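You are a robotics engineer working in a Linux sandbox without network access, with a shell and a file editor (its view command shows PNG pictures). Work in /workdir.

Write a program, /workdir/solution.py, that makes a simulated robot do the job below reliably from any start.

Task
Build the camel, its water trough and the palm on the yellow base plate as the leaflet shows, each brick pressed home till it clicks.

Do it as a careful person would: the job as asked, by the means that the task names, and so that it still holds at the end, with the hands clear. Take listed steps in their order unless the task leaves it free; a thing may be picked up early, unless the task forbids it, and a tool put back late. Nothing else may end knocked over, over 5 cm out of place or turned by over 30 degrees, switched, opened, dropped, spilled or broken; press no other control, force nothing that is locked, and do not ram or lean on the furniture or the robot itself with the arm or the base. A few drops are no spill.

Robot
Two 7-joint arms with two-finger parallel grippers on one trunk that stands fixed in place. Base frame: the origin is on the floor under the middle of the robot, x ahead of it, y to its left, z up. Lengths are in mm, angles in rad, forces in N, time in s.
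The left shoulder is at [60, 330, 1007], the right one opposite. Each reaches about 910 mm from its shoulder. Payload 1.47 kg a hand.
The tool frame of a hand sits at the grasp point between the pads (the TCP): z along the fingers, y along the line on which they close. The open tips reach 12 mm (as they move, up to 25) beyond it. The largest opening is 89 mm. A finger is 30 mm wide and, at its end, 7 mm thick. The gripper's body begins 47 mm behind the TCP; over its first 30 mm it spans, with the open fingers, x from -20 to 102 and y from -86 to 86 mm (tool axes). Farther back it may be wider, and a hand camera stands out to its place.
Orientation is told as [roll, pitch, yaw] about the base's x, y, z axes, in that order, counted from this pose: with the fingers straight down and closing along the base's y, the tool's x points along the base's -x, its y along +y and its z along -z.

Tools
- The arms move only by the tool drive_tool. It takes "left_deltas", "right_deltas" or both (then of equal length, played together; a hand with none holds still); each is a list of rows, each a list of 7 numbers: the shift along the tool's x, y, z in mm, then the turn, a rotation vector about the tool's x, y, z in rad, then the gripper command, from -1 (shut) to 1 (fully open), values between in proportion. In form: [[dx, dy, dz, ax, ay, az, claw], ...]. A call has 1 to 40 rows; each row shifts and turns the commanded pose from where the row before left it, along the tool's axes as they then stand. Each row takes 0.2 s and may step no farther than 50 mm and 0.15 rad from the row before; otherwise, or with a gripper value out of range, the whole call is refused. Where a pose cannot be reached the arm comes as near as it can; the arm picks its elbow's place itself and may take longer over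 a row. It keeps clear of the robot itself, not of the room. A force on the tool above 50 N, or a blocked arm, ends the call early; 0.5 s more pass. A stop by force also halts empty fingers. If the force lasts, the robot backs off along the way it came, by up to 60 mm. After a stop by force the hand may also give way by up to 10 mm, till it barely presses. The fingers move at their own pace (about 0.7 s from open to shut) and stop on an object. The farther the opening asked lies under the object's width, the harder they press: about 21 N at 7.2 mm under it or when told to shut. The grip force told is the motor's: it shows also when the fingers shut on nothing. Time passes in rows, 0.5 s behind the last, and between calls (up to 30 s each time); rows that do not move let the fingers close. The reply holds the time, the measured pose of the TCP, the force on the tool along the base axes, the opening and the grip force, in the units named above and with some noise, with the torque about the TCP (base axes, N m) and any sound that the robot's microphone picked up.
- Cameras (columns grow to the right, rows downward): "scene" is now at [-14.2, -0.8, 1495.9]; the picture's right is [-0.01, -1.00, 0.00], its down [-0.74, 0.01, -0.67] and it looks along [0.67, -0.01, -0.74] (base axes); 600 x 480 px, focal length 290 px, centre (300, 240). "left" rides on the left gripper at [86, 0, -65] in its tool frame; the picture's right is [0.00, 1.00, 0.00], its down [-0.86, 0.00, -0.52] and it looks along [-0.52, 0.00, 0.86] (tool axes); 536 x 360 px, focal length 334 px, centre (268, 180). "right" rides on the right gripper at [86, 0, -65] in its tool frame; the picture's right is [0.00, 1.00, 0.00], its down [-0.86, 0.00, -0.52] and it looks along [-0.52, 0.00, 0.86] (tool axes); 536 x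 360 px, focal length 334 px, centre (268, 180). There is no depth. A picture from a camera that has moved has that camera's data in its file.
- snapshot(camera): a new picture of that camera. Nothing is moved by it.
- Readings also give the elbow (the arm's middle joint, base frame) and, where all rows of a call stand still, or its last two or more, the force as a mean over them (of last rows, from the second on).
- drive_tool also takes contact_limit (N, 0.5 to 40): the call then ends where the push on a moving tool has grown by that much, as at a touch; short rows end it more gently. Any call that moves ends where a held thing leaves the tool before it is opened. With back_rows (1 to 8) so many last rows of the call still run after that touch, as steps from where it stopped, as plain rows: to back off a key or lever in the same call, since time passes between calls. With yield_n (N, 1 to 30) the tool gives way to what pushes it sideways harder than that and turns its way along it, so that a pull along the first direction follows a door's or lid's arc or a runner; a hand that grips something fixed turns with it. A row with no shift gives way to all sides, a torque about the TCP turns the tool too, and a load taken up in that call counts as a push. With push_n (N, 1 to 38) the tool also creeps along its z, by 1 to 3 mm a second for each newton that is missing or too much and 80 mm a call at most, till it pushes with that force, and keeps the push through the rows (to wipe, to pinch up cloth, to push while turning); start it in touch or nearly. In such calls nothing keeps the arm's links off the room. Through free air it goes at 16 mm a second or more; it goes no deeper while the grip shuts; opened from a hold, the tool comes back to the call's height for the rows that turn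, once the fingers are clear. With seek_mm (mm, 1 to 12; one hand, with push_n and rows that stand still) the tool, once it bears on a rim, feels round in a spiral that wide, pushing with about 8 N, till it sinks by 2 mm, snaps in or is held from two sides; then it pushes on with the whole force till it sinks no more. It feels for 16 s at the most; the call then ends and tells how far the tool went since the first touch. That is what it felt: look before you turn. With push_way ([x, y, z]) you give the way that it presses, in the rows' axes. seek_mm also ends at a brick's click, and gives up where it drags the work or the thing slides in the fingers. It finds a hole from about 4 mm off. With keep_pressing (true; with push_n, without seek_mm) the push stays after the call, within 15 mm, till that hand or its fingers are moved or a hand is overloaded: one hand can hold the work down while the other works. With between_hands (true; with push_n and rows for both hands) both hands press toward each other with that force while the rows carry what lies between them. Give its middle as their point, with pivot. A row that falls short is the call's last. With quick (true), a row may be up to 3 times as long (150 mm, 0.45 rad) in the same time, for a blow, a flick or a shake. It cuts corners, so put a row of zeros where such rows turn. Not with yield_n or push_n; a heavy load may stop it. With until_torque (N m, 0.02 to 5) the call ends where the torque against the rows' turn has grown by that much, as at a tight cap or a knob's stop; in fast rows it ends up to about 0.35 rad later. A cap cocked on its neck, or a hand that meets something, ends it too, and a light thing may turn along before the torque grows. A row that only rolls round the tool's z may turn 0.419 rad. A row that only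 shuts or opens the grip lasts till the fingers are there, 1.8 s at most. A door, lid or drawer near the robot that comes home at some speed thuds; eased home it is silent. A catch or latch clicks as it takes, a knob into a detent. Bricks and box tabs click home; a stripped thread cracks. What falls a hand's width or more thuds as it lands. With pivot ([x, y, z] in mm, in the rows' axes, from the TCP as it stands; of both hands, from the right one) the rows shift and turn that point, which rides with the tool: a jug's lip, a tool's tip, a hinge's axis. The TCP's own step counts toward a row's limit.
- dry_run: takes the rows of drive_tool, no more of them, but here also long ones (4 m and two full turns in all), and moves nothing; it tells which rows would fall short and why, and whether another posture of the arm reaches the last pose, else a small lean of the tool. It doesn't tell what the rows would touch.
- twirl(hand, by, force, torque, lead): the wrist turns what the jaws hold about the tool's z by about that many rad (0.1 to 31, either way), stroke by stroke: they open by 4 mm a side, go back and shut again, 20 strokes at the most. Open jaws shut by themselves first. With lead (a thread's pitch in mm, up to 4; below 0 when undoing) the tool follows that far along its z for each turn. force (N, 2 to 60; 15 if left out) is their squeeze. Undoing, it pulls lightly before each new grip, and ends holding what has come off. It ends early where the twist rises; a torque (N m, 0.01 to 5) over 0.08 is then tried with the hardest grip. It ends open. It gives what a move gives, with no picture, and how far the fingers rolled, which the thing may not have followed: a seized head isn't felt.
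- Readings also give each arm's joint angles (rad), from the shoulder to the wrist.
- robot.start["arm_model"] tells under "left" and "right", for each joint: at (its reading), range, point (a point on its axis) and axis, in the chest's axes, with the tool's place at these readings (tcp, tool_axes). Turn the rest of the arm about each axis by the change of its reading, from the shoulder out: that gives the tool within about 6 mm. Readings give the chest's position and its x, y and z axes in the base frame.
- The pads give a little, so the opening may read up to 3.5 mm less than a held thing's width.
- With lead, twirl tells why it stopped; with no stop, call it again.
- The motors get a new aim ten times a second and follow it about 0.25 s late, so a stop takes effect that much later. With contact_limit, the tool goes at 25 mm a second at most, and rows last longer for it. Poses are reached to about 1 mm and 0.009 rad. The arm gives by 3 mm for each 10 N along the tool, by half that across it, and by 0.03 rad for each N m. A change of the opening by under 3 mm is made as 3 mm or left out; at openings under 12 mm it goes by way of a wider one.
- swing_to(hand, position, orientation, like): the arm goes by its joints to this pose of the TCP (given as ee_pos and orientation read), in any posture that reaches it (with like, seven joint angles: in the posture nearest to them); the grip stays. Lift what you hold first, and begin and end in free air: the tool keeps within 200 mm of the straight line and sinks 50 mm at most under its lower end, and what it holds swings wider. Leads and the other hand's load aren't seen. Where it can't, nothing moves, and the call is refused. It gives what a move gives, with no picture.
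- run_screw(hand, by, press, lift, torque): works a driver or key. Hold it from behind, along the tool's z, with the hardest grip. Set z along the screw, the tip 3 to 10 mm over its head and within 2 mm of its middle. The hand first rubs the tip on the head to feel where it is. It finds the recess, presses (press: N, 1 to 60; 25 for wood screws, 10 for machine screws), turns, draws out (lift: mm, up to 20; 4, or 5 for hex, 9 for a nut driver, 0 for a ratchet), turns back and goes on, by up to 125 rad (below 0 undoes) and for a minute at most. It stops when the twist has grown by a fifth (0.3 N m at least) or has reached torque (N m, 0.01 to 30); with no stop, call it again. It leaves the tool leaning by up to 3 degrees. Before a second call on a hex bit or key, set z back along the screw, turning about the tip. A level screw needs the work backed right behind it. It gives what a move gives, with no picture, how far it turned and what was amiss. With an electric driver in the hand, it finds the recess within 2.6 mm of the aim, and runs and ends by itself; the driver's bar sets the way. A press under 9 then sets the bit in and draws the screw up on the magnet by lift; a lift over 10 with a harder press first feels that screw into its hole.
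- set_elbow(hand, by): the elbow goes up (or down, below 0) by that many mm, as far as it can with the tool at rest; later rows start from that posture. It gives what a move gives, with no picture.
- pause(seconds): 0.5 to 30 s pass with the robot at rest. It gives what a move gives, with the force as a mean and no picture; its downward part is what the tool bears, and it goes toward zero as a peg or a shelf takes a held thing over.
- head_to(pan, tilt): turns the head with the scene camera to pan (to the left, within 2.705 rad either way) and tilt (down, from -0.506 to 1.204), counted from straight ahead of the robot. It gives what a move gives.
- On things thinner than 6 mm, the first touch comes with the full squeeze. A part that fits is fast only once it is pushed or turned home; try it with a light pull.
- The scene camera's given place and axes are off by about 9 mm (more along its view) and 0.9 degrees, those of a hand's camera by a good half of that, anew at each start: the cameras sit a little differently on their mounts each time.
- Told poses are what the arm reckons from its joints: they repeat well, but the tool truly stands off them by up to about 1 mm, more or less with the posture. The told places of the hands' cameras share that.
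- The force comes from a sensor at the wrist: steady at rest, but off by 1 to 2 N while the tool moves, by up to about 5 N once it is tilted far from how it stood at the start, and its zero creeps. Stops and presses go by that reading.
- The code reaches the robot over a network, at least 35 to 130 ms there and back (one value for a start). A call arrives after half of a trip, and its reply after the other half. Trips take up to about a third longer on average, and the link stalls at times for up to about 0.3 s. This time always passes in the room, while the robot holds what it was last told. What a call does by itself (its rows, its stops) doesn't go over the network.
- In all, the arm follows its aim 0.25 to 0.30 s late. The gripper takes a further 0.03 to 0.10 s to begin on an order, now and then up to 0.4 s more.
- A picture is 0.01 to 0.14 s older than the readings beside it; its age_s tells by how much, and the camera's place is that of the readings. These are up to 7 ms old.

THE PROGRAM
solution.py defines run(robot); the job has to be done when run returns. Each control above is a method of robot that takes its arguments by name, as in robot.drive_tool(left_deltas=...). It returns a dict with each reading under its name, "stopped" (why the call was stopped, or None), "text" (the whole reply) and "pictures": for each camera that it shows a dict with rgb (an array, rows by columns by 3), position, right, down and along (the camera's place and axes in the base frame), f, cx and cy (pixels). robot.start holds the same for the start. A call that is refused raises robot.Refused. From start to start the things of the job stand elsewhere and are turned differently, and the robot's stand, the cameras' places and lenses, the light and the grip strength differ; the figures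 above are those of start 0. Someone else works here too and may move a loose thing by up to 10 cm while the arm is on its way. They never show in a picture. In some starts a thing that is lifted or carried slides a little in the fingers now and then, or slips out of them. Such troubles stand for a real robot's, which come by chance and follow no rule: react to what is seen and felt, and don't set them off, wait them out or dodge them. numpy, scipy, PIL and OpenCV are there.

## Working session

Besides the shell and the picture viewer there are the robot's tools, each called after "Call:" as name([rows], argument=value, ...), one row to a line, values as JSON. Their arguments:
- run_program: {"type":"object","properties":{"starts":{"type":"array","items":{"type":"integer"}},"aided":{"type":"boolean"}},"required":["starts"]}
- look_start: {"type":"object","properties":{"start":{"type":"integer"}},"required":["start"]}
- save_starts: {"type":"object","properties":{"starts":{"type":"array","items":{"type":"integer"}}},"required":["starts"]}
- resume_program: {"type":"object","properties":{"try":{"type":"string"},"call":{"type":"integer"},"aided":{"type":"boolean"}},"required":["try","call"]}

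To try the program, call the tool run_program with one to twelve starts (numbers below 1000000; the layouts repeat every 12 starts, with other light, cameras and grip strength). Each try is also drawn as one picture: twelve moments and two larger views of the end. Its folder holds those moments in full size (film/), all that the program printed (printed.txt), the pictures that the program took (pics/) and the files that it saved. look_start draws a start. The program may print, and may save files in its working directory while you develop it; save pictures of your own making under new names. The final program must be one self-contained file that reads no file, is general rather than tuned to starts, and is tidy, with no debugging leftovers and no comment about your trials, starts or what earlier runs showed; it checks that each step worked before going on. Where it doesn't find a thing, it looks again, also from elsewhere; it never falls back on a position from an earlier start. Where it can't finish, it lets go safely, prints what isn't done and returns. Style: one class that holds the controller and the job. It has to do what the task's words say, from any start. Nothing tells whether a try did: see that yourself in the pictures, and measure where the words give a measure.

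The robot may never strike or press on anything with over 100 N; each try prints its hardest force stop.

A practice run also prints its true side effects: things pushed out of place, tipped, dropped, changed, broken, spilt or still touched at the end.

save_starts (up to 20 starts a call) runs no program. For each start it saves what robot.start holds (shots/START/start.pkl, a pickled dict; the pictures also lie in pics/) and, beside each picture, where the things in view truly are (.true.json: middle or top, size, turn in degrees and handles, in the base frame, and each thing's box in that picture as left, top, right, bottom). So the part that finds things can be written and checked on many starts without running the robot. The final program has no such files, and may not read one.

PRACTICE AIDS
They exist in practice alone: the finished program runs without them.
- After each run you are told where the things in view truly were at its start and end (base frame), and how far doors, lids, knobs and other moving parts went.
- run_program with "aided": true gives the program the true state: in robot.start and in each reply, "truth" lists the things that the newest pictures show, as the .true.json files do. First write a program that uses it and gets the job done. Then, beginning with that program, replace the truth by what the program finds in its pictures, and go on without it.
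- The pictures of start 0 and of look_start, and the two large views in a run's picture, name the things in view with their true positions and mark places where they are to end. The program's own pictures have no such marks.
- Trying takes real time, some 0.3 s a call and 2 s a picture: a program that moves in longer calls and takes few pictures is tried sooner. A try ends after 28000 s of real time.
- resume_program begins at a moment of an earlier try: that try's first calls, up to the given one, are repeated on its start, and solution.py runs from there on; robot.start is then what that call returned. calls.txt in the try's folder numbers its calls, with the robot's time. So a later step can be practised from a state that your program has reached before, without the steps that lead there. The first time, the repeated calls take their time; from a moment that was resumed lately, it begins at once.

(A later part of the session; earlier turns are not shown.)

```bash
cd /workdir && sed -n 1,420p c_job.py
```

```text
    # ------------------------------------------------------------ taking and putting down

    def forget(self, brick):
        self.loose = [other for other in self.loose if other is not brick]

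    def clearance(self, hand, pose, width, brick=None):
        """The room that the open hand and the wrist have at a grip and on the way in; negative out of reach."""
        if not (self.reaches(hand, pose) and self.reaches(hand, pose @ BACK)):
            return -1.0
        wrist = pose[:3, 3] - 247 * pose[:3, 2]
        inward = np.cross(pose[:3, 2], np.cross(self.shoulder[hand] - wrist, pose[:3, 2]))
        knuckle = wrist + 76 * inward / norm(inward) + 55 * np.vstack([np.eye(3), -np.eye(3)])
        points = hand_points(width + SPARE)
        points = np.vstack([apply(pose, points), apply(pose @ BACK, points), knuckle])
        return self.room(points, brick) if points[:, 2].min() > self.table + 0.8 else -1.0

    def pick(self, hand, brick, grip, hold):
        """Takes a loose brick after a close look at it; true if it is in the hand."""
        width, wanted = width_in(hold, brick.shape), copy(brick)
        for _ in range(3):
            planned = brick.place
            if not self.travel(hand, planned @ grip @ BACK, width + SPARE):
                return False
            doubt(brick)
            self.read_table(self.look(hand))
            if not any(brick is other for other in self.loose):
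                if self.lacks(wanted):
                    self.hunt(wanted, [planned[:3, 3]])
                return False
            if name(brick) != name(wanted) or self.clearance(hand, brick.place @ grip, width, brick) < 1.5:
                return False
            if apart(planned, brick.place) < 5 and norm(turn_of(inv(planned) @ brick.place)) < 0.15:
                break
        pose = brick.place @ grip
        self.forget(brick)
        self.move(hand, pose @ flat(0, 0, -32))
        if not self.move(hand, pose, contact_limit=5):
            brick.hold = hold.copy()
            brick.hold[::2, 3] = (inv(self.pose(hand)) @ brick.place)[::2, 3]
            self.set_opening(hand, 0)
            if self.grips(hand, width):
                self.held = brick
            else:
                self.set_opening(hand, max(width, self.reading[hand + "_width"]) + SPARE)
        resting, on_model = self.pose(hand), brick.place[2, 2] > 0.98 and brick.place[2, 3] > self.table + 3
        self.move(hand, raised(resting, 8 if on_model else 4), step=4)
        if self.held and on_model and self.hangs_on(hand, raised(inv(self.plate) @ brick.place, -3)):
            self.move(hand, resting, step=3, contact_limit=3)
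            self.loose.append(self.let_go(hand))
            return False
        self.move(hand, pose @ BACK, step=20)
        if self.held is None:
            self.read_table(self.look(hand))
        return self.held is not None

    def let_go(self, hand):
        """Opens the hand a little and draws it back; gives the brick, with its place."""
        brick, self.held = self.held, None
        brick.place = self.pose(hand) @ brick.hold
        self.set_opening(hand, min(width_in(brick.hold, brick.shape) + SPARE, WIDE))
        goal = self.pose(hand) @ BACK
        for _ in range(2):
            if not self.move(hand, goal, step=15):
                break
        return brick

    def let_down(self):
        """Lowers what may still be in the hand straight down until it touches, lets go, and looks for the brick."""
        hand, brick, self.held = self.active, self.held, None
        pose = self.pose(hand)
        if self.call("pause", seconds=0.5)[hand + "_width"] > 5:
            self.move(hand, raised(pose, self.table + tip(0) - pose[2, 3]), step=5, contact_limit=2.5)
            self.set_opening(hand, min(self.reading[hand + "_width"] + SPARE, WIDE))
        self.withdraw(hand, 45)
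        self.hunt(brick, [(pose @ brick.hold)[:3, 3]])

    def free_place(self, hand, brick, hold):
        """The nearest place to set a brick down from which it can be taken straight to the model."""
        spots = apply(self.front, [(x, y, 0) for x in range(45, 300, 15) for y in range(-520, 521, 15)])
        spots = [spot for spot in spots if self.reaches(hand, tool(spot + 30 * UP, 0), 25)]
        others = [(*part, 0) for part in self.screens(brick)] + [("plate", place, 25) for place in self.plate_way()]
        number = max(number for number, step in enumerate(STEPS) if name(step) == name(brick))
        lying, width = setting_down(hold, brick.shape), width_in(hold, brick.shape)
        upright = lying[2, 2] > 0.99 and hold[2, 2] < -0.8
        turns, edge = ((0, 45, -45, 90, -90, 135, -135, 180), 22) if upright else ((0, 45, -45), 50)
        for margin, spot in product((26, 16), sorted(spots, key=lambda spot: norm(spot - brick.place[:3, 3]))):
            if any(gap(spot[None] + UP, shape, place) < margin + extra + 16 for shape, place, extra in others):
                continue
            yaw = yaw_of(brick.place) if upright else self.bearing(hand, flat(*spot))
            for level in turned(flat(*spot, yaw), turns):
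                points, pose = body_points(brick.shape, level @ lying), level @ lying @ inv(hold)
                moved = SimpleNamespace(shape=brick.shape, place=level)
                if (self.reaches(hand, pose) and self.on_table(points, edge).all()
                        and all(gap(points, shape, place) > margin + extra for shape, place, extra in others)
                        and self.clearance(hand, pose, width, brick) > 6
                        and any(way.cost < 20 for way in self.ways(moved, number, brick, self.site))):
                    return level @ lying
        return None

    def put_down(self):
        """Sets the held brick down on a free place; one that had toppled is tilted so far that it rights itself."""
        hand, brick = self.active, self.held
        for _ in range(4):
            place = self.free_place(hand, brick, brick.hold)
            if place is None or not self.travel(hand, place @ inv(brick.hold) @ BACK):
                break
            view = self.look(hand)
            self.fit_hold(view)
            self.read_table(view)
            pose = place @ inv(brick.hold)
            if self.room(apply(pose, self.outline(hand))) < 5:
                continue
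            self.move(hand, raised(pose, 10), step=15, contact_limit=5)
            self.move(hand, raised(pose, -4), step=2, contact_limit=2.5)
            if self.pose(hand)[2, 3] < pose[2, 3] + 6:
                self.let_go(hand)
                face = resting_face(place)
                if (place @ FACES[face])[2, 2] < 0.99:
                    self.hunt(brick, [place[:3, 3]])
                else:
                    brick.place, brick.fallen = settled(brick.shape, brick.place, self.table), face > 0
                    self.loose.append(brick)
                return
            self.withdraw(hand, 45)
        self.let_down()

    def shift(self, brick):
        """Moves a brick to a free place, turning it towards upright; false if no hand can take it."""
        grips = moving_grips(brick.shape, brick.place)
        if resting_face(brick.place):
            grips.sort(key=lambda grip: -round(setting_down(grip[1], brick.shape)[2, 2], 2))
        options = ((hand, grip, hold)
                   for least, (grip, hold), hand in product((4, 1.8), grips, self.nearest_hands(brick.place))
                   if self.clearance(hand, brick.place @ grip, width_in(hold, brick.shape), brick) > least)
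        for hand, grip, hold in islice(options, 40):
            if self.free_place(hand, brick, hold) is not None:
                if self.pick(hand, brick, grip, hold):
                    self.put_down()
                return True
        return False

    def drag(self, shape, place, brick=None):
        """Draws a part that no hand can grip into the open, with the fingertips pressed on its top.

        Gives the spot where it should be then, or None if the fingers can't get there.
        """
        points, others = body_points(shape, place), dict(but=brick, model=brick is not None)
        top = np.r_[under_studs(shape, place)[:2, 3], points[:, 2].max()]
        for hand, lean in product(self.nearest_hands(place), np.radians((15, 30, 45, 60))):
            outward = flat(*top, self.bearing(hand, place))
            pose = outward @ frame(turn=(0, -lean, 0)) @ DOWN @ flat(15, 0, -tip(NARROW))
            ways = [-60 * way[:3, 0] for way in turned(outward, range(-75, 76, 15))]
            ways = [way for way in ways if self.on_table(points + way, 25).all()]
            if (ways and self.reaches(hand, raised(pose, -3)) and self.room(apply(pose, self.outline(hand, NARROW)),
                                                                            **others) > 3
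                    and self.travel(hand, raised(pose, 30), NARROW)):
                break
        else:
            return None
        way = max(ways, key=lambda way: min(self.room(np.vstack([points + way / 2, points + way]), **others), 20)
                  - 0.3 * way @ outward[:3, 0])
        if self.move(hand, raised(pose, -7), step=2, contact_limit=2.5):
            pressed = raised(self.pose(hand), -1.2)
            self.drive(hand, [flat(*share * way) @ pressed for share in np.linspace(0, 1, 13)], contact_limit=20)
        self.withdraw(hand, 45)
        return place[:3, 3] + way

    def nearest_hands(self, place):
        return sorted(HANDS, key=lambda hand: norm(place[:3, 3] - self.shoulder[hand]))

    # ------------------------------------------------------------ the working place

    def can_press(self, hand, pose):
        return self.reaches(hand, pose) and gap(apply(pose, hand_points(50)), "leaflet", self.leaflet) > 5

    def workable(self, plate):
        """Whether both hands can press home all bricks that are left with the plate there."""
        return self.on_table(body_points("plate", plate), 5).all() and all(
            any(self.can_press(hand, plate @ pose) for pose in pressing_poses(number))
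            for hand in HANDS for number in range(len(self.built) - 1, len(STEPS)))

    def plate_way(self, site=None):
        """The plate's poses on the straight way from where it is to the working place."""
        site = self.site if site is None else site
        start = np.r_[self.plate[:2, 3], self.table, yaw_of(self.plate)]
        way = np.r_[site[:2, 3] - start[:2], 0, wrapped(yaw_of(site) - start[3])]
        count = int(max(norm(way[:2]), 110 * abs(way[3])) / 8) + 1
        return [flat(*(start + share * way)) for share in np.linspace(0, 1, count + 1)[1:]]

    def blockers(self, site):
        way = self.plate_way(site)
        points = {id(brick): body_points(brick.shape, brick.place) for brick in self.loose}
        return [brick for brick in self.loose if gap(points[id(brick)], "plate", site) < 16
                or min(gap(points[id(brick)], "plate", place) for place in way) < 6]

    def choose_site(self):
        """A working place near the table's edge, between the shoulders, with few bricks in the way."""
        middle = np.mean([self.shoulder[hand][1] for hand in HANDS]) - self.front[1, 3]
        sites = [self.front @ flat(x, middle + y, 0, side * np.pi / 2) for side in (-1, 1)
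                 for x, y in product((85, 100, 70, 55), (15, 30, 0, 45, -15))]
        sites = [site for site in sites if abs(wrapped(yaw_of(site) - yaw_of(self.plate))) < 2 and self.workable(site)]
        if not sites:
            raise RuntimeError("there is no place for the plate that both hands reach")
        return min(sites, key=lambda site: len(self.blockers(site)))

    def plate_grips(self):
        """Tool poses on the plate to slide it by, with the width they grip: its own edges, or a brick on it."""
        width, grips = 2 * MODELS["plate"].half[1], []
        for pitch, along, yaw in product((0, 20, -20, 40), (0, 40, -40, 80, -80, 96, -96), (0, np.pi)):
            pose = flat(along, 0, 0, yaw) @ frame(turn=(0, -np.radians(pitch), 0)) @ DOWN @ flat(0, 0, -tip(width))
            grips.append((raised(pose, 1 + 15 * abs(pose[2, 0])), width, width + 18))
        for number, step in enumerate(STEPS[:len(self.built) - 1]):
            for pose in pressing_poses(number):
                width = width_in(inv(pose) @ step.place, step.shape)
                grips.append((pose, width, width + SPARE))
        return [(grip, width, opening) for grip, width, opening in grips
                if all(gap(apply(grip, hand_points(opening)), *part) > 2 for part in self.built)]

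    def bring_plate(self):
        """Slides the plate, with all that is on it, to the working place."""
        for (grip, width, opening), hand in product(self.plate_grips(), HANDS):
            poses = [place @ grip for place in [self.plate] + self.plate_way()]
            points = hand_points(opening)
            if all(self.reaches(hand, pose) and self.room(apply(pose, points), model=False) > 3 for pose in poses):
                break
        else:
            if len(self.built) > 1 or self.drag("plate", self.plate) is None:
                raise RuntimeError("no hand can take the plate")
            self.read_table(self.find_model(self.active))
            return
        planned = self.plate
        if not self.travel(hand, planned @ grip @ BACK, opening):
            return
        view = self.look(hand)
        if not self.fit_model(view):
            self.read_table(self.find_model(hand))
            return
        self.read_table(view)
        if self.blockers(self.site):
            return
        pose = flat(*self.plate[:2, 3], self.table, yaw_of(self.plate)) @ grip
        self.move(hand, raised(pose, 25))
        if not self.move(hand, pose, contact_limit=5) or self.pose(hand)[2, 3] < pose[2, 3] + 2:
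            self.set_opening(hand, 0)
            if self.grips(hand, width):
                way = [raised(place @ grip, 2.5) for place in [self.plate] + self.plate_way()]
                self.drive(hand, way + [self.site @ grip], contact_limit=10)
                self.plate = self.pose(hand) @ inv(grip)
            self.set_opening(hand, opening)
        self.withdraw(hand, 45)
        if not self.fit_model(self.look(hand)):
            self.find_model(hand)

    # ------------------------------------------------------------ building

    def ways(self, brick, number, but=None, plate=None):
        """The ways to take a loose brick and press it home in one go, each with a cost."""
        step, plate = STEPS[number], self.plate if plate is None else plate
        for hand, (rank, pose), turn in product(HANDS, enumerate(pressing_poses(number)), symmetries(step.shape)):
            seat = step.place @ turn
            grip = inv(seat) @ pose
            if self.can_press(hand, plate @ pose):
                room = self.clearance(hand, brick.place @ grip, width_in(inv(grip), step.shape), but or brick)
                if room > 2:
                    roll = self.split(hand, brick.place @ grip)[3] - self.split(hand, plate @ pose)[3]
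                    yield SimpleNamespace(hand=hand, brick=brick, grip=grip, seat=seat,
                                          cost=6 * rank + 4 * max(7 - room, 0) + 2 * abs(roll))

    def sits_well(self, hand, way):
        """Whether the brick, as it now sits in the hand, can still be pressed home."""
        slid = self.held.hold @ way.grip
        pose = way.seat @ inv(self.held.hold)
        points = apply(pose, hand_points(width_in(self.held.hold, self.held.shape) + SPARE))
        return (norm(turn_of(slid)) < 0.06 and abs(slid[0, 3]) < 3.5 and self.held.hold[2, 3] < 37
                and self.reaches(hand, self.plate @ pose) and min(gap(points, *part) for part in self.built) > 1.2)

    def line_up(self, hand, way):
        """Brings the held brick near its studs and sees both at once; false if that can't be done as things stand.

        The longest brick would hide the whole plate, so it is kept to the side for that.
        """
        top = max(place[2, 3] for _, place in self.built) + HEIGHT + STUD_HEIGHT - way.seat[2, 3]
        height = max(top + 12, 18) if apart(self.pose(hand), self.plate @ way.seat) > 55 else 18
        aside = -45 * np.sign(self.plate[0, 1]) if self.held.shape == "2x8" else 0
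        for _ in range(6):
            goal = self.plate @ flat(2.5, aside, height) @ way.seat @ inv(self.held.hold)
            if apart(goal, self.pose(hand)) > 8:
                if not self.travel(hand, goal):
                    return False
            elif self.move(hand, goal, contact_limit=5):
                self.withdraw(hand, 30)
            view = self.look(hand)
            if not self.fit_hold(view):
                return False
            if not self.fit_model(view):
                self.read_table(self.find_model(hand))
                height = max(top + 12, 18)
                continue
            if not self.sits_well(hand, way):
                return False
            miss = inv(self.plate @ flat(2.5, aside, 18) @ way.seat) @ view.tool @ self.held.hold
            if norm(miss[:2, 3]) < 1.5 and abs(miss[2, 3]) < 4:
                return True
            height = 18
        return False

    def push(self, hand, goal, limit):
        """Presses down from where the hand is until a click or a force.

        The soft arm slides outward and tilts under load, so each stroke makes up for both.
        Gives the click, how far the brick sank, and its last height over the goal.
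        """
        start, rest, levels, joints = self.aim[hand], self.force(hand) * (1, 1, 0), [], self.joints
        bearing = self.bearing(hand, goal)
        slant = -np.array([0.35 * np.cos(bearing), 0.35 * np.sin(bearing), 1])
        shift, tilt, force = np.zeros(3), np.zeros(3), self.force(hand) - rest
        for _ in range(16):
            shift += np.clip(0.8 * (limit - force[2]), 1.5, 3) * slant + 0.25 * force * (1, 1, 0)
            tilt -= 0.6 * turn_of(self.pose(hand) @ inv(goal)) * (1, 1, 0)
            stopped = self.drive(hand, [frame(start[:3, 3] + shift, tilt) @ frame(turn=turn_of(start))])
            force, level = self.force(hand) - rest, self.pose(hand)[2, 3] - goal[2, 3]
            if force[2] > 2:
                levels.append(level)
            sunk = levels[0] - level if levels else 0.0
            if stopped or self.joints > joints or force[2] > limit or (self.held and force[2] > 13 and sunk < 0.25):
                break
        self.drive(hand, [flat(*(self.pose(hand) - goal)[:3, 3]) @ goal])
        return SimpleNamespace(clicked=self.joints > joints, sunk=sunk, level=level)

    def press(self, hand, goal):
        """Steers the held brick onto its studs and presses; None if it meets something on the way."""
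        foot, shift, rest = (0, 0, self.held.hold[2, 3]), np.zeros(3), self.force(hand)[2]
        if apart(self.pose(hand), goal) > 8 and self.move(hand, raised(goal, 16), step=12, contact_limit=5):
            return None
        for height in (11, 8.4, 7.1, 5.8, 4.5, 3.2, 1.9):
            self.drive(hand, [flat(*shift) @ raised(goal, height)])
            push, miss = self.force(hand)[2] - rest, apply(self.pose(hand), foot) - apply(goal, foot)
            if miss[2] > 7 and push > 3:
                return None
            if miss[2] < 5.5 and push > 1.2:
                break
            shift -= (0.5 if height > 8 else 0.3) * miss * (1, 1, 0)
        return self.push(hand, goal, 18)

    def hangs_on(self, hand, seat):
        """Whether the model has come up with the lifted brick, which then is part way on its studs."""
        view, fits = self.look(hand), []
        self.fit_hold(view)
        lifted = view.tool @ self.held.hold
        for pose in (self.plate, lifted @ inv(raised(seat, 3))):
            pose = refine(view, self.built, pose, (2, 2, 2, 0.02, 0.02, 0.02), self.carried())
            fits.append((quality(view, self.built, pose, self.carried()), (inv(pose @ seat) @ lifted)[2, 3]))
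        score, height = max(fits)
        return score > 0.4 and height < 6

    def seat_brick(self, hand, way):
        """Presses the held brick onto its studs; true once it holds on to them, if only part of the way.

        The picture tells least about the brick's distance from the camera. Where the brick comes to
        rest on top of the studs, the height of that touch tells the rest.
        """
        nearer = 0.6
        for nudge in ((0, 0), (0, 0), (-0.4, 0), (0.4, 0), (0, 0.5), (0, -0.5)):
            if not self.line_up(hand, way):
                return False
            sight = (86, 0, -50) - self.held.hold[:3, 3]
            sight /= norm(sight)
            goal = self.plate @ flat(*nudge, 0) @ way.seat @ inv(flat(*nearer * sight) @ self.held.hold)
            result = self.press(hand, goal)
            if result is not None:
                if result.clicked or result.sunk > 0.5 or self.held.shape == "2x8":
                    return True
                nearer = np.clip(nearer + (result.level - STUD_HEIGHT) / sight[2], -1, 2)
            resting = self.pose(hand)
            self.withdraw(hand, 7)
            if self.hangs_on(hand, way.seat):
                self.move(hand, resting, step=3, contact_limit=3)
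                return True
        return False

    def standing_proud(self, hand, brick, seat):
        """Finds a brick that was let go on the model; gives how high it stands over its seat, or None."""
        view = self.look(hand)
        if not self.fit_model(view, [(brick.shape, self.plate @ seat)]):
            self.find_model(hand)
            return None
        parts, seat, screens = [(brick.shape, SAME)], self.plate @ seat, self.model_parts()
        fits = [refine(view, parts, raised(seat, height), (play, play, 1.5, 0.015, 0.015, play / 50), screens)
                for height, play in ((0, 0.05), (0, 1), (4, 1))]
        scores = [quality(view, parts, pose, screens) for pose in fits]
        if max(scores) < 0.4:
            return None
        brick.place = fits[np.argmax(scores)]
        return min(apply(inv(seat) @ pose, MODELS[brick.shape].studs)[:, 2].max() - HEIGHT
                   for pose, score in zip(fits, scores) if score > max(scores) - 0.04)

    def press_from_above(self, hand, pose):
        """Presses on a brick's studs with the fingers together, until a click or a firm force."""
        goal = self.plate @ pose
        self.move(hand, raised(goal, 15), NARROW)
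        self.move(hand, goal, step=3, contact_limit=3)
        self.push(hand, goal, 35)
        self.move(hand, raised(goal, 26), step=15)

    def press_again(self):
        """A joint has popped: presses on the uncovered bricks, newest first, until it has clicked home."""
        count = len(self.built) - 1
        for number in reversed(range(count)):
            step = STEPS[number]
            for shift, pose, hand in product((0, -6, 6), pressing_poses(number), HANDS):
                pose = on_studs(step, pose, shift)
                points = apply(raised(pose, 2), hand_points(NARROW))
                if (self.joints < count and self.reaches(hand, self.plate @ pose)
                        and all(gap(points, *part) > 1.5 for part in self.built)):
                    if self.travel(hand, self.plate @ raised(pose, 26), NARROW) and self.fit_model(self.look(hand)):
                        self.press_from_above(hand, pose)
                    break
        if self.joints < count:
            print("All bricks were pressed firmly again, but one click is still missing.")
```

```bash
cd /workdir && sed -n 420,560p c_job.py; cat dev.py
```

```text
            print("All bricks were pressed firmly again, but one click is still missing.")
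        self.joints = count

    def fit_brick(self, hand, way):
        """Builds the held brick in; true once it has clicked and is seen to be home."""
        try:
            if not self.seat_brick(hand, way):
                return False
        except InterruptedError as trouble:
            if apart(self.pose(hand) @ self.held.hold, self.plate @ way.seat) > 5:
                raise
            print(f"Looking at its studs, because {trouble} right over them.")
        brick, count, pose = self.let_go(hand), len(self.built), way.seat @ way.grip
        for tries_left in (2, 1, 0):
            proud = self.standing_proud(hand, brick, way.seat)
            if proud is None:
                self.travel(hand, self.plate @ pose @ BACK)
            elif proud < 1.5 and (self.joints >= count or not tries_left):
                self.joints = min(self.joints, count)
                return True
            elif tries_left == 2 or tries_left and proud < 3.3:
                self.press_from_above(hand, on_studs(STEPS[count - 1], pose))
        if self.joints >= count:
            raise RuntimeError(f"the {name(brick)} has clicked but doesn't sit right")
        if proud is None:
            self.hunt(brick, [(self.plate @ way.seat)[:3, 3]])
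        else:
            brick.fallen = True
            self.loose.append(brick)
        return False

    def build_step(self):
        """Builds the next brick in, or else brings it or what is in its way to a better place."""
        number = len(self.built) - 1
        step = STEPS[number]
        bricks = [brick for brick in self.loose if name(brick) == name(step)]
        ways = [way for brick in bricks if not brick.fallen for way in self.ways(brick, number)]
        if ways:
            way = min(ways, key=lambda way: way.cost + 8 * (way.hand != self.active)
                      + apart(way.brick.place, self.plate) / 20)
            if self.pick(way.hand, way.brick, way.grip, inv(way.grip)) and self.fit_brick(way.hand, way):
                self.built.append((step.shape, step.place))
            return
        neighbours = [other for other, brick in product(self.loose, bricks) if other is not brick
                      and gap(body_points(brick.shape, brick.place), other.shape, other.place) < 22]
        if any(self.shift(brick) for brick in bricks + neighbours):
            return
        for brick in bricks:
            spot = self.drag(brick.shape, brick.place, brick)
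            if spot is not None:
                self.forget(brick)
                self.hunt(step, [spot])
                return
        self.loose = [brick for brick in self.loose if name(brick) != name(step)]
        self.hunt(step)

    def advance(self):
        """Does the next thing that brings the job on."""
        if self.held is not None:
            self.put_down()
            return
        for step in STEPS[len(self.built) - 1:]:
            if self.lacks(step) and self.searches[name(step)] < 4:
                self.hunt(step)
                if any(brick.fallen for brick in self.loose):
                    break
        self.site = self.plate if self.workable(self.plate) else self.choose_site()
        fallen = [brick for brick in self.loose if brick.fallen]
        if any(self.shift(brick) for brick in fallen + self.blockers(self.site)):
            return
        if self.site is not self.plate:
            self.bring_plate()
        elif self.joints < len(self.built) - 1:
            self.press_again()
        else:
            self.build_step()

    def attempt(self, action):
        """Runs an action; if a brick slips out meanwhile, it is looked for."""
        try:
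            action()
        except InterruptedError as trouble:
            print(f"Looking again, because {trouble}.")
            self.let_down()

    def inspect(self):
        """Sees from above that each uncovered brick is still in its place."""
        view = self.find_model(self.active or "right")
        parts = self.model_parts()
        for step, part in zip(STEPS, parts[1:]):
            values = agreement(view, [part], SAME, [other for other in parts if other is not part])
            if len(values) > 70 and values.mean() < 0.3:
                raise RuntimeError(f"the {name(step)} has left its place")

    def build(self):
        """Works through the leaflet's steps in their order; each has to be done before the next begins."""
        self.explore()
        for count, step in enumerate(STEPS, 1):
            for _ in range(20):
                if len(self.built) == count:
                    self.attempt(self.advance)
            if len(self.built) == count:
                raise RuntimeError(f"the {name(step)} can't be put in place")
        if self.joints < len(STEPS):
            self.press_again()
        self.inspect()

    def stand_clear(self):
        """Sets down what is still in the hand, and takes the hand away from the table."""
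        with suppress(RuntimeError, self.robot.Refused):
            if self.held is not None:
                self.attempt(self.put_down)
        if self.active is not None:
            self.park(self.active)

    def run(self):
        try:
            self.build()
            print("The camel, its trough and the palm are built.")
        except (RuntimeError, self.robot.Refused) as trouble:
            left = ", ".join(name(step) for step in STEPS[len(self.built) - 1:])
            print(f"Not finished, because {trouble}. Bricks not built in: {left or 'none'}.")
        finally:
            self.stand_clear()


def run(robot):
    CamelBuilder(robot).run()


# ================================================================ DEV WRAPPER
import pickle, time, traceback, base64, builtins, warnings
from copy import deepcopy
warnings.filterwarnings("ignore", message="Gimbal")
np.set_printoptions(precision=2, suppress=True, linewidth=220)
LOG = []
def pr(T): return str(np.r_[T[:3, 3], np.degrees(Rotation.from_matrix(T[:3, :3]).as_euler('xyz'))].round(2).tolist()).replace(',', '')
def fmt(a):
    if isinstance(a, np.ndarray) and a.shape == (4, 4): return pr(a)
    if isinstance(a, SimpleNamespace):
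        if hasattr(a, 'grip'): return 'way(%s %s grip%s cost %.0f)' % (a.hand, fmt(a.brick), pr(a.grip), a.cost)
        if hasattr(a, 'colour'): return '<%s %s %s%s>' % (a.colour, a.shape, pr(a.place), ' FALLEN' * getattr(a, 'fallen', 0))
        if hasattr(a, 'clicked'): return '%s sunk %.1f level %.1f' % (a.clicked, a.sunk, a.level)
        return '<view>'
    if isinstance(a, float): return '%.2f' % a
    if isinstance(a, (list, tuple)): return '(' + ' '.join(fmt(x) for x in a) + ')'
    return str(a)[:100]
class Proxy:
    def __init__(s, robot): s.r, s.n, s.start, s.Refused, s.t, s.depth = robot, 0, robot.start, robot.Refused, robot.start['clock'], 0; s.f = open('log.txt', 'w'); s.ctx = None; s.truth = None
    def log(s, *a): s.f.write('%4d %6.1f %s%s\n' % (s.n, s.t, ' ' * s.depth, ' '.join(str(x) for x in a))); s.f.flush()
    def __getattr__(s, k):
        def call(**kw):
            r = getattr(s.r, k)(**kw); s.n += 1; s.t = r.get('clock', s.t)
            if k != 'drive_tool' and r.get('heard'): s.log('HEARD', k, r['heard'])
            if r.get('truth'): s.truth = r['truth']
            if k == 'swing_to': s.log('SWING', kw['hand'], r[kw['hand'] + '_joint angles'], r['text'][-150:].replace('\n', ' '))
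            if k == 'drive_tool':
                h = 'left' if 'left_deltas' in kw else 'right'; extra = ''
                if s.ctx is not None:
                    P = frame(r[h + '_ee_pos'], Rotation.from_euler('xyz', r[h + '_orientation']).as_rotvec()) @ frame(turn=(0, np.pi, 0))
                    extra = 'REL' + pr(inv(s.ctx) @ P)
                if extra or r['stopped'] or r.get('heard') or VERBOSE or 'out of reach' in r['text']:
                    s.log('.', h[0], len(kw[h + '_deltas']), extra or r[h + '_ee_pos'], 'F', r[h + '_force'], 'M', r[h + '_moment'], 'w', r[h + '_width'], 'g', r[h + '_gripper_force'], r.get('heard', ''), (r['stopped'] or '')[:90], 'OUT OF REACH' * ('out of reach' in r['text']))
            return r
        return call
VERBOSE = False
KEEP = 'mount table front half_width plate site leaflet built loose active held opening joints searches'.split()
def room_plate(s, p): return gap(np.r_[p[:2, 3], s.table + 3][None], 'plate', s.plate)
class Dev(CamelBuilder):
    shots = []; states = {}; drops = Counter()
    def watch(s):
        if time.process_time() > CPU: raise RuntimeError('dev cpu limit')
    def clearance(s, *a): s.watch(); return super().clearance(*a)
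    def call(s, *a, **k): s.watch(); return super().call(*a, **k)
    def state(s): return deepcopy({k: getattr(s, k) for k in KEEP})
    def look(s, hand):
        v = super().look(hand); s.shots.append((s.robot.n, hand, v.tool, s.reading[hand + '_width'], s.state(), s.robot.truth)); s.robot.log('LOOK', hand, pr(v.tool), 'J', np.array(s.reading[hand + '_joint angles']), np.array(s.reading[hand + '_elbow']).round()); return v
    def fit_model(s, view, *a):
        ok = super().fit_model(view, *a); s.robot.log('model', ok, pr(s.plate), 'q %.2f' % quality(view, s.built, s.plate, s.screens() + s.carried())); return ok
    def fit_hold(s, view):
        old = s.held.hold; ok = super().fit_hold(view); s.robot.log('hold', ok, s.held.hold[:3, 3], 'change', pr(s.held.hold @ inv(old)), 'q %.2f' % quality(view, [(s.held.shape, SAME)], view.tool @ s.held.hold)); return ok
    def read_table(s, view):
        old = {id(b): (name(b), b) for b in s.loose}; t = time.time(); super().read_table(view)
        new = [fmt(b) for b in s.loose if id(b) not in old or old[id(b)][0] != name(b)]; gone = [fmt(b) for n, b in old.values() if not any(b is o for o in s.loose)]
        if new or gone or time.time() - t > 2: s.robot.log('table', len(s.loose), 'new', new, 'gone', gone, '%.1fs' % (time.time() - t))
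    def press(s, hand, goal):
        if len(s.built) in SLIDE:
            d = frame(*SLIDE.pop(len(s.built))); new = inv(d) @ s.held.hold
            goal = goal @ s.held.hold @ inv(new); s.held.hold = new; s.robot.log('DEVSLIDE', pr(d))
        s.robot.ctx = goal
        try: r = super().press(hand, goal)
        finally: s.robot.ctx = None
        if r and r.clicked and PROBE:
            keep = s.plate, s.held.hold; seat = inv(s.plate) @ goal @ s.held.hold; v = s.look(hand); s.fit_hold(v); s.fit_model(v)
            s.robot.log('PROBE', hand, 'tool-frame bias', pr(s.held.hold @ inv(s.plate @ seat) @ v.tool), 'seat-frame', pr(inv(s.plate @ seat) @ v.tool @ s.held.hold))
        return r
    def press_from_above(s, hand, pose):
        s.robot.ctx = s.plate @ pose; j = s.joints
        try: super().press_from_above(hand, pose); return s.joints > j
        finally: s.robot.ctx = None
    def drive(s, hand, poses, opening=None, **options):
        if s.held is not None and DROP and len(poses) > 3 and not options and s.rng.random() < DROP and s.drops[name(s.held), len(s.built)] < 1 and len(s.built) not in NODROP:
            near = [i for i, p in enumerate(poses) if room_plate(s, p @ s.held.hold) < 25]
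            i = s.rng.choice(near) if near and s.rng.random() < 0.75 else s.rng.integers(len(poses))
            p = poses[i] @ s.held.hold
            if s.on_table(p[:3, 3], 55) and p[2, 3] > s.table + 25:
                s.drops[name(s.held), len(s.built)] += 1
                super().drive(hand, poses[:i + 1], opening); held, s.held = s.held, None
                t = s.rng.normal(0, 0.25, 3) * (s.rng.random() < 0.6)
                if s.rng.random() < 0.3 and s.room(apply(raised(s.aim[hand], 30) @ frame(turn=(0, -1, 0)), hand_points(40))) > 10: t = np.array([0, -1.0, 0])
                super().drive(hand, [raised(s.aim[hand], 30 * k / 8 * t.any()) @ frame(turn=t * k / 8) for k in range(1, 9)])
                s.robot.log('DEVDROP', name(held), pr(s.pose(hand) @ held.hold))
                super().drive(hand, [s.aim[hand]] * 3, min(WIDE, width_in(held.hold, held.shape) + 14)); super().drive(hand, [s.aim[hand]] * 3, 0); s.held = held; s.check_hold()
        return super().drive(hand, poses, opening, **options)
    def advance(s):
        s.states[s.robot.n] = s.state(); s.robot.log('== ADVANCE step', len(s.built), name(STEPS[len(s.built) - 1]), 'cpu %.0f' % time.process_time()); s.save(); return super().advance()
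    def save(s): pickle.dump((s.shots, s.states), open('dev.pkl', 'wb'))
def traced(n):
    inner = getattr(Dev, n)
    def f(s, *a, **k):
        s.robot.log('>', n, *[fmt(x) for x in a]); s.robot.depth += 1
        try: r = inner(s, *a, **k)
        finally: s.robot.depth -= 1
        if r is not None: s.robot.log('<', n, fmt(r))
        return r
    setattr(Dev, n, f)
for n in TRACE if 'TRACE' in dir() else 'calibrate feel_table survey pick put_down shift bring_plate line_up press hangs_on standing_proud press_from_above let_down hunt seek fit_stray press_again inspect find_model spot_model choose_site let_go drag'.split(): 
    if hasattr(Dev, n): traced(n)
_travel = Dev.travel
def travel(s, hand, goal, opening=None):
    ok = _travel(s, hand, goal, opening)
    if not ok: s.robot.log('TRAVEL FAILED', hand, pr(goal), 'at', pr(s.pose(hand)), s.reading[hand + '_joint angles'])
    return ok
Dev.travel = travel
SLIDE = {}; CPU = 900; DROP = 0; NODROP = (); PROBE = False; RESUME = None; STOP = 99
def run(robot):
    p = Proxy(robot); c = Dev(p); c.rng = np.random.default_rng(sum(int(q['rgb'].sum()) for q in robot.start.get('pictures', {}).values()))
    if RESUME:
        for k, v in pickle.loads(base64.b64decode(RESUME)).items(): setattr(c, k, v)
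        c.explore = lambda: None
    adv = c.advance
    def advance():
        if len(c.built) > STOP: raise RuntimeError('dev stop')
        adv()
    c.advance = advance
    try: c.run()
    except Exception: p.log(traceback.format_exc()); print(traceback.format_exc()[-200:])
    c.save(); print('built', len(c.built) - 1, 'calls', p.n, 'clock', p.t, 'cpu %.0f' % time.process_time())
```

```bash
cd /workdir && sed -n 1,400p b_core.py
```

```text
def table_front(view, near):
    """The pose of the middle of the table's front edge (x away from the robot) and half its length."""
    x, y = np.meshgrid(np.arange(-450, 150, 4.0) + near[0, 3], np.arange(-900, 900, 4.0) + near[1, 3], indexing="ij")
    top = SimpleNamespace(light=sample(view.light, project(view, np.dstack([x, y, np.full(x.shape, near[2, 3])]))))
    middle = np.hypot(x - near[0, 3], y - near[1, 3]) < 120
    light = balanced(top, middle)
    bare = grown(shrunk((light.min(2) > 0.6 * light.max(2)) & (light.max(2) > 0.3), 2), 2)
    labels = cv2.connectedComponents(bare.astype(np.uint8))[1]
    table = labels == np.bincount(labels[bare & middle]).argmax()
    x, y = x[table.argmax(0), 0][table.any(0)], y[0, table.any(0)]
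    inner = abs(y - near[1, 3]) < 300
    line = least_squares(lambda p: x[inner] - np.polyval(p, y[inner]), (0, np.median(x[inner])), loss="cauchy").x
    edge = y[abs(x - np.polyval(line, y)) < 12]
    right, left = max(np.split(edge, np.flatnonzero(np.diff(edge) > 150) + 1), key=len)[[0, -1]]
    middle = (left + right) / 2
    return flat(np.polyval(line, middle), middle, near[2, 3], -np.arctan(line[0])), (left - right) / 2


# ---------------------------------------------------------------- the hand and the job

HANDS = ("right", "left")
DOWN = frame(turn=(np.pi, 0, 0))  # fingers down, camera towards +x
WIDE, NARROW = 88.7, 9.0  # openings
TABLE_GUESS = 740.0  # only where the search begins: the height is measured by touch
PLATE, LEAFLET = [("plate", SAME)], [("leaflet", SAME)]
SPARE = 8.0  # how much wider than a brick the fingers open
BACK = flat(0, 0, -45)  # from a grip to the pose that looks at it
FACES = [frame(turn=(x * np.pi / 2, y * np.pi / 2, 0)) for x, y in ((0, 0), (2, 0), (1, 0), (-1, 0), (0, 1), (0, -1))]

# The leaflet's steps: colour, shape, middle along the plate (+ is the palm's end), level,
# quarter turns, and the place along the plate over which the brick is held and pressed.
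STEPS = [SimpleNamespace(colour=colour, shape=shape, held_at=held_at,
                         place=flat(along, 0, PLATE_HEIGHT + level * HEIGHT, quarters * np.pi / 2))
         for colour, shape, along, level, quarters, held_at in (
             ("brown", "2x2", -80, 0, 0, -80), ("brown", "2x2", -16, 0, 0, -16), ("blue", "2x2", 48, 0, 0, 48),
             ("orange", "2x2", -80, 1, 0, -80), ("orange", "2x2", -16, 1, 0, -16),
             ("orange", "2x8", -32, 2, 0, -48),
             ("orange", "2x2 sloped", -80, 3, 2, -78), ("red", "2x2", -48, 3, 0, -47),
             ("orange", "2x2 sloped", -16, 3, 0, -15),
             ("white", "2x2", -48, 4, 0, -48), ("orange", "2x2", 16, 3, 0, 17),
             ("orange", "2x2", 16, 4, 0, 16), ("orange", "2x3 sloped", 24, 5, 0, 16),
             ("brown", "2x2", 96, 0, 0, 96), ("brown", "2x2", 96, 1, 0, 96),
             ("brown", "2x2", 96, 2, 0, 96), ("brown", "2x2", 96, 3, 0, 96),
             ("green", "2x4", 96, 4, 1, 96), ("green", "2x4", 96, 5, 0, 96), ("green", "2x2", 96, 6, 0, 96))]
FINISHED = PLATE + [(step.shape, step.place) for step in STEPS]


def share_seen(view, shape, place):
    """The share of a part that is in the picture and not behind the fingers or what stands fixed."""
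    points = apply(place, MODELS[shape].points)
    seen = (sample(view.free, project(view, points)) > 0) & (norm(points - view.camera[:3, 3], axis=1) < 520)
    for other, pose in view.fixed:
        seen &= ~behind_hull(apply(inv(pose), points), apply(inv(pose), view.camera[:3, 3]), MODELS[other].bounds)
    return seen.mean()


def covered(view, parts):
    """The pixels of the parts, with a margin."""
    mask = np.zeros(view.free.shape, bool)
    for part in parts:
        mask |= silhouette(view, *part)
    return grown(mask, 2 * view.scale)


def note_colour(view, brick):
    """Glare pales a brick, so its colour is taken from the picture that shows it purest."""
    light = view.shares[shrunk(silhouette(view, brick.shape, brick.place), 2) & view.seen]
    purity = purity_of(light)
    if len(light) > 30 and purity.mean() > brick.purity:
        brick.colour = str(colours_of(np.median(light[purity >= np.percentile(purity, 60)], 0)))
        brick.purity = purity.mean()


def doubt(brick):
    """Lets the next good picture decide anew about a brick's colour, shape and place."""
    brick.purity, brick.distance = -1.0, np.inf


def tool(position, heading, lean=(0, 0)):
    """A hand's pose from the way its camera stands out and its lean (a level rotation vector)."""
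    return frame(position, (*lean, 0)) @ flat(0, 0, 0, heading) @ DOWN


def tip(opening):
    """How far the fingertips reach beyond the grasp point."""
    return np.interp(opening, (0, 16, 32, 48, 64, 82.8, WIDE), (24.5, 25.1, 24.9, 23.3, 20.2, 14.7, 12.4))


def finger_points(opening, side):
    end = tip(opening)
    return np.array([(x, side * (opening / 2 + y), z)
                     for z, thick in ((end, 7.5), (end - 10, 9.5), (end - 20, 12), (end - 30, 19), (-47, 42))
                     for y in (0, thick) for x in np.linspace(-15, 15, 7)])


def hand_points(opening):
    """Points on the outside of the fingers, gripper, camera and wrist, in the tool's frame."""
    wide = max(opening / 2 + 42, 60)
    body = product((-20, 20), np.linspace(-wide, wide, 9), (-47, -77))
    camera = product(np.linspace(40, 102, 4), (-22, 0, 22), (-47, -90))
    wrist = [(r * np.cos(angle), 58 * np.sin(angle), z) for angle in np.arange(12) * np.pi / 6
             for r, z in ((40, -80), (42, -115), (45, -150), (55, -190), (58, -230), (58, -270))]
    return np.vstack([finger_points(opening, 1), finger_points(opening, -1), *body, *camera, *wrist])


def width_in(hold, shape):
    """The width between the pads of a part that has this pose in the tool's frame."""
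    return np.ptp(apply(hold, MODELS[shape].outer)[:, 1])


def gap(points, shape, place):
    """The least distance from the points to a part; the leaflet gets a margin."""
    bounds = MODELS[shape].bounds
    distance = (apply(inv(place), points) @ bounds[:, :3].T - bounds[:, 3]).max(1).min()
    return distance - (8 if shape == "leaflet" else 0)


def body_points(shape, place):
    model = MODELS[shape]
    return apply(place, np.vstack([model.outer, model.corners.mean(0), model.points[model.kinds == EDGE][::3]]))


@cache
def pressing_poses(number):
    """The tool's poses on the plate that can press home the brick of a step."""
    step, poses = STEPS[number], []
    for heading in (0, 180) if "sloped" in step.shape else (0, 180, 90, -90):
        for height in (29, 33):
            pose = flat(step.held_at, 0, step.place[2, 3] + height, np.radians(heading)) @ DOWN
            width = width_in(inv(pose) @ step.place, step.shape)
            points = apply(pose, hand_points(min(width + SPARE, WIDE)))
            if width < 70 and min(gap(points, *part) for part in FINISHED[:number + 1]) > 2.5:
                poses.append(pose)
                break
    return poses


def on_studs(step, pose, shift=0):
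    """From a pressing pose the one in which the fingers, held together, rest on the brick's studs."""
    return flat(step.held_at + shift, 0, step.place[2, 3] + HEIGHT + STUD_HEIGHT + tip(NARROW), yaw_of(pose)) @ DOWN


def moving_grips(shape, place):
    """Ways to take a brick just to move it, however it lies; the plainest come first.

    Each is the tool's pose on the brick, and the brick's pose in the tool's frame once the pads have closed.
    """
    grips, up = [], place[2, :3]
    for closing in np.vstack([np.eye(3), -np.eye(3)]):
        by_lip, by_studs = closing[0] != 0 and "sloped" in shape, closing[2] != 0
        if abs(closing @ up) > 0.72 or by_studs and "sloped" in shape:
            continue
        along, base = np.cross(closing, up) / norm(np.cross(closing, up)), np.eye(4)
        base[:3, :3] = np.c_[along, closing, np.cross(along, closing)]
        points = apply(inv(base), MODELS[shape].outer)
        length, width, height = np.ptp(points, axis=0)
        base = base @ flat(*(points.min(0) + (length / 2, width / 2, 0)))
        for roll, pitch, high, shift in product((0, 8, -8), (0, 10, -10, 20, -20, 30, -30), (0, 8.5), (0, -40, 40)):
            if width > 70 or by_lip and (roll or high) or shift and length < 120:
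                continue
            floor = 1.2 if by_lip and up[2] > 0.7 else max(height - 19.4 - 1.5 * bool(pitch or roll), 2.5) + high
            poses = []
            for lean in (roll, 0):
                pose = frame(turn=(0, -np.radians(pitch), 0)) @ frame(turn=(np.radians(lean), 0, 0)) @ DOWN
                fingers = np.vstack([finger_points(width + abs(lean), side) for side in (1, -1)])
                x, y, _ = apply(pose, (-8 * np.sign(pitch), 0, tip(width) - 6))
                poses.append(base @ flat(shift - x, -y, floor - apply(pose, fingers)[:, 2].min()) @ pose)
            cost = abs(pitch) + 5 * (abs(roll) + high) + 25 * (by_lip or by_studs) + abs(shift) / 3
            grips.append((cost + 100 * abs(closing @ up), poses[0], inv(poses[1])))
    return [grip[1:] for grip in sorted(grips, key=lambda grip: grip[0])]


def resting_face(place):
    """Which of FACES is nearest to lying on the ground."""
    return int(np.argmax([(place @ face)[2, 2] for face in FACES]))


def settled(shape, place, table):
    """The pose of a brick that has sunk onto its lowest face."""
    face = FACES[resting_face(place)]
    place = flat(*place[:3, 3], yaw_of(place @ face)) @ inv(face)
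    return raised(place, table - apply(place, MODELS[shape].outer)[:, 2].min())


def setting_down(hold, shape):
    """The pose over level ground in which to let go of a held brick: as upright as the hand allows, leaning to +x."""
    studs = hold[:3, 2]
    way = studs[:2] + (0.2 * (studs[2] > 0.7), 1e-9)
    hand, body = hand_points(width_in(hold, shape) + SPARE), apply(hold, MODELS[shape].outer)
    for lean in np.minimum(np.radians(range(60, -1, -5)), np.arccos(np.clip(-studs[2], -1, 1))):
        up = np.r_[way / norm(way) * np.sin(lean), -np.cos(lean)]
        lowest = min((hand @ up - np.where(hand[:, 2] > 0, 1, 8)).min(), (body @ up).min())
        if lowest > (body @ up).min() - 4:
            break
    across = np.cross(up, studs + 1e-3 * hold[:3, 0])
    level = frame(hold[:3, 3] + up * (lowest - hold[:3, 3] @ up))
    level[:3, :3] = np.c_[np.cross(across, up) / norm(across), across / norm(across), up]
    return inv(level) @ hold


def name(brick):
    return f"{brick.colour} {brick.shape} brick"


class CamelBuilder:
    """Finds the plate and the bricks, brings the plate within reach of both hands and builds on it."""

    def __init__(self, robot):
        self.robot, self.reading = robot, robot.start
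        self.aim = {hand: self.pose(hand) for hand in HANDS}  # the commanded poses
        self.opening = dict.fromkeys(HANDS, WIDE)
        self.mount = dict.fromkeys(HANDS, SAME)  # true camera poses in the told ones
        axes = np.array(robot.start["chest axes"])
        self.shoulder = {hand: robot.start["chest position"] + robot.start["arm_model"][hand]["point"][0] @ axes
                         for hand in HANDS}
        self.active = None  # the hand that is out over the table
        self.held = None  # what it holds: a part, with its pose in the tool's frame as "hold"
        self.table, self.front, self.half_width = TABLE_GUESS, None, None
        self.plate = self.site = self.leaflet = None
        self.built = list(PLATE)  # shapes and their places on the plate
        self.joints = 0  # clicks heard, less pops
        self.loose = []  # bricks not built in: colour, shape, place, and whether they have fallen
        self.searches = Counter()  # how often each kind of brick was looked for in vain
        self.headings = [90, -90, 0, 45, -45]  # taken in turn, so that a new search sees from elsewhere

    # ------------------------------------------------------------ readings and rows

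    def pose(self, hand):
        pose = frame(self.reading[hand + "_ee_pos"],
                     Rotation.from_euler("xyz", self.reading[hand + "_orientation"]).as_rotvec())
        return pose @ frame(turn=(0, np.pi, 0))

    def force(self, hand):
        return np.array(self.reading[hand + "_force"], float)

    def grips(self, hand, width):
        return abs(self.reading[hand + "_width"] + 1 - width) < 4

    def call(self, control, **arguments):
        """Uses a control of the robot, and counts the joints that click home or pop loose."""
        self.reading = {**self.reading, "heard": "", **getattr(self.robot, control)(**arguments)}
        self.joints += self.reading["heard"].count("click") - self.reading["heard"].count("pop")
        return self.reading

    def check_hold(self):
        if self.held is not None and not self.grips(self.active, width_in(self.held.hold, self.held.shape)):
            raise InterruptedError(f"the {name(self.held)} has slipped out of the {self.active} hand")

    def drive(self, hand, poses, opening=None, **options):
        """Plays one commanded pose a row; gives the reason if the call was stopped."""
        if opening is not None:
            self.opening[hand] = opening
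        claw = float(np.clip(2 * self.opening[hand] / WIDE - 1, -1, 1))
        for first in range(0, len(poses), 40):
            chain = [self.aim[hand]] + poses[first:first + 40]
            steps = [inv(here) @ there for here, there in zip(chain, chain[1:])]
            rows = [[*step[:3, 3].tolist(), *turn_of(step).tolist(), claw] for step in steps]
            stopped = self.call("drive_tool", **{hand + "_deltas": rows}, **options)["stopped"]
            self.aim[hand] = self.pose(hand) if stopped else chain[-1]
            self.check_hold()
            if stopped:
                return stopped
        return None

    def set_opening(self, hand, opening):
        self.drive(hand, [self.aim[hand]] * 2, opening)

    def bearing(self, hand, pose):
        x, y, _ = pose[:3, 3] - self.shoulder[hand]
        return np.arctan2(y, x)

    def split(self, hand, pose, roll=0.0):
        """Position, heading and lean of a pose; of all like headings the one nearest to the wrist's roll."""
        axis = np.cross(-UP, pose[:3, 2])
        lean = axis[:2] * np.arctan2(norm(axis), -pose[2, 2]) / max(norm(axis), 1e-9)
        near = self.bearing(hand, pose) + roll
        return np.r_[pose[:3, 3], near + wrapped(yaw_of(frame(turn=(*-lean, 0)) @ pose) - near), lean]

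    def here(self, hand):
        roll = self.reading[hand + "_joint angles"][6]
        return self.split(hand, self.aim[hand], roll if hand == "left" else -roll)

    @staticmethod
    def leg(start, end, step=45.0):
        """Poses on the straight way between two split poses, the end included."""
        way = end - start
        count = int(max(norm(way[:3]) / step, (abs(way[3]) + norm(way[4:])) / 0.14)) + 1
        return [tool(v[:3], v[3], v[4:]) for v in np.linspace(start, end, count + 1)[1:]]

    def catch_up(self, hand, slack):
        """Where a pose wasn't reached, the robot counts on from where the hand is."""
        miss = inv(self.aim[hand]) @ self.pose(hand)
        if norm(miss[:3, 3]) > slack or norm(turn_of(miss)) > slack / 120:
            self.aim[hand] = self.pose(hand)

    def move(self, hand, goal, opening=None, step=45.0, **options):
        """A straight move that ends unloaded; gives the reason if it was stopped."""
        start = self.here(hand)
        end = self.split(hand, goal, start[3] - self.bearing(hand, goal))
        stopped = self.drive(hand, self.leg(start, end, step), opening, **options)
        self.catch_up(hand, 4)
        return stopped

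    def withdraw(self, hand, height, opening=None):
        goal = raised(self.pose(hand), height)
        for _ in range(3):
            if not self.move(hand, goal, opening, step=15):
                break

    # ------------------------------------------------------------ reach and room

    def reaches(self, hand, pose, spare=0):
        """Whether the arm reaches the pose without its wrist rolling to the stop."""
        wrist = pose[:3, 3] - 247 * pose[:3, 2] - self.shoulder[hand]
        along = wrist @ pose[:3, 2]
        roll = self.split(hand, pose)[3] - self.bearing(hand, pose)
        return np.hypot(along, norm(wrist - along * pose[:3, 2]) - 76) < 644 - spare and abs(roll) < np.pi - 0.45

    def model_parts(self):
        return [(shape, self.plate @ place) for shape, place in self.built]

    def screens(self, but=None):
        return [(brick.shape, brick.place) for brick in self.loose if brick is not but]

    def carried(self):
        return [(self.held.shape, self.pose(self.active) @ self.held.hold)] if self.held else []

    def room(self, points, but=None, model=True):
        """The least distance from the points to the things on the table."""
        parts = self.screens(but) + [("leaflet", self.leaflet)] * (self.leaflet is not None)
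        if model and self.plate is not None:
            parts += self.model_parts()
        low = points[points[:, 2] < max(self.table + 60, points[:, 2].min() + 1)]
        return min([gap(low if place[2, 3] < self.table + 8 and shape != "leaflet" else points,
                        shape, place) for shape, place in parts], default=np.inf)

    def on_table(self, points, margin):
        local = apply(inv(self.front), points)
        return (local[..., 0] > margin) & (local[..., 0] < 430) & (abs(local[..., 1]) < self.half_width - margin)

    def outline(self, hand, opening=None):
        """Points on the hand and on what it holds, in the tool's frame."""
        if self.held is None or hand != self.active:
            return hand_points(self.reading[hand + "_width"] if opening is None else opening)
        hold, shape = self.held.hold, self.held.shape
        return np.vstack([hand_points(width_in(hold, shape)), body_points(shape, hold)])

    def route(self, hand, goal, opening):
        """The lowest way to the goal that keeps clear of everything: up, across and down."""
        start, end = self.here(hand), self.split(hand, goal)
        points = np.vstack([self.outline(hand), self.outline(hand, opening)])
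        for back, lift in product((0, 70, 140), range(0, 220, 15)):
            first, last = start.copy(), end.copy()
            first[2], last[2] = np.maximum((start[2], end[2]), min(start[2], end[2]) + lift)
            corners = [start, first, last, end]
            if back:
                corners[2:2] = [first - (back, 0, 0, 0, 0, 0), last - (back, 0, 0, 0, 0, 0)]
            across = [pose for one, other in zip(corners[1:-2], corners[2:-1]) for pose in self.leg(one, other, 14)]
            swept = np.vstack([apply(pose, points) for pose in across])
            if min(self.room(swept), swept[:, 2].min() - self.table) > 10:
                legs = [self.leg(one, other) for one, other in zip(corners, corners[1:]) if norm(other - one) > 1e-6]
                return [pose for leg in legs for pose in leg + leg[-1:]] or [goal]
        return None

    def approach(self, hand, goal, opening=None):
        """Follows the route to the goal; true once there, None if there is no route."""
        for _ in range(3):
            poses = self.route(hand, goal, opening)
            if poses is None:
                return None
            stopped = self.drive(hand, poses, opening)
            self.catch_up(hand, 4)
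            miss = inv(goal) @ self.pose(hand)
            if not stopped and norm(miss[:3, 3]) < 6 and norm(turn_of(miss)) < 0.04:
                return True
        return False

    def travel(self, hand, goal, opening=None):
        """Takes the hand to the goal, with the other one out of the way; true once it is there."""
        if self.active is not None and (self.active != hand or self.reading[hand + "_joint angles"][5] < 0):
            self.park(self.active)
        self.active = hand
        there = self.approach(hand, goal, opening)
        if there is False and self.park(hand) is not None:
            self.active = hand
            there = self.approach(hand, goal, opening)
        return bool(there)

    def park(self, hand):
        """Takes the hand up and to its side, and sets the arm right if its elbow or wrist has wandered."""
        side = np.sign(self.shoulder[hand][1])
        goal = tool(self.shoulder[hand] + (500, side * 170, -15), -np.pi / 2)
        self.active = hand
        there = self.approach(hand, goal)
        joints = self.reading[hand + "_joint angles"]
        awkward = joints[1] < 0.1 or abs(joints[2]) > 0.6 or joints[5] < 0
        if awkward and there is not None and apart(goal, self.pose(hand)) < 100:
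            angles = Rotation.from_matrix((goal @ frame(turn=(0, np.pi, 0)))[:3, :3]).as_euler("xyz")
```

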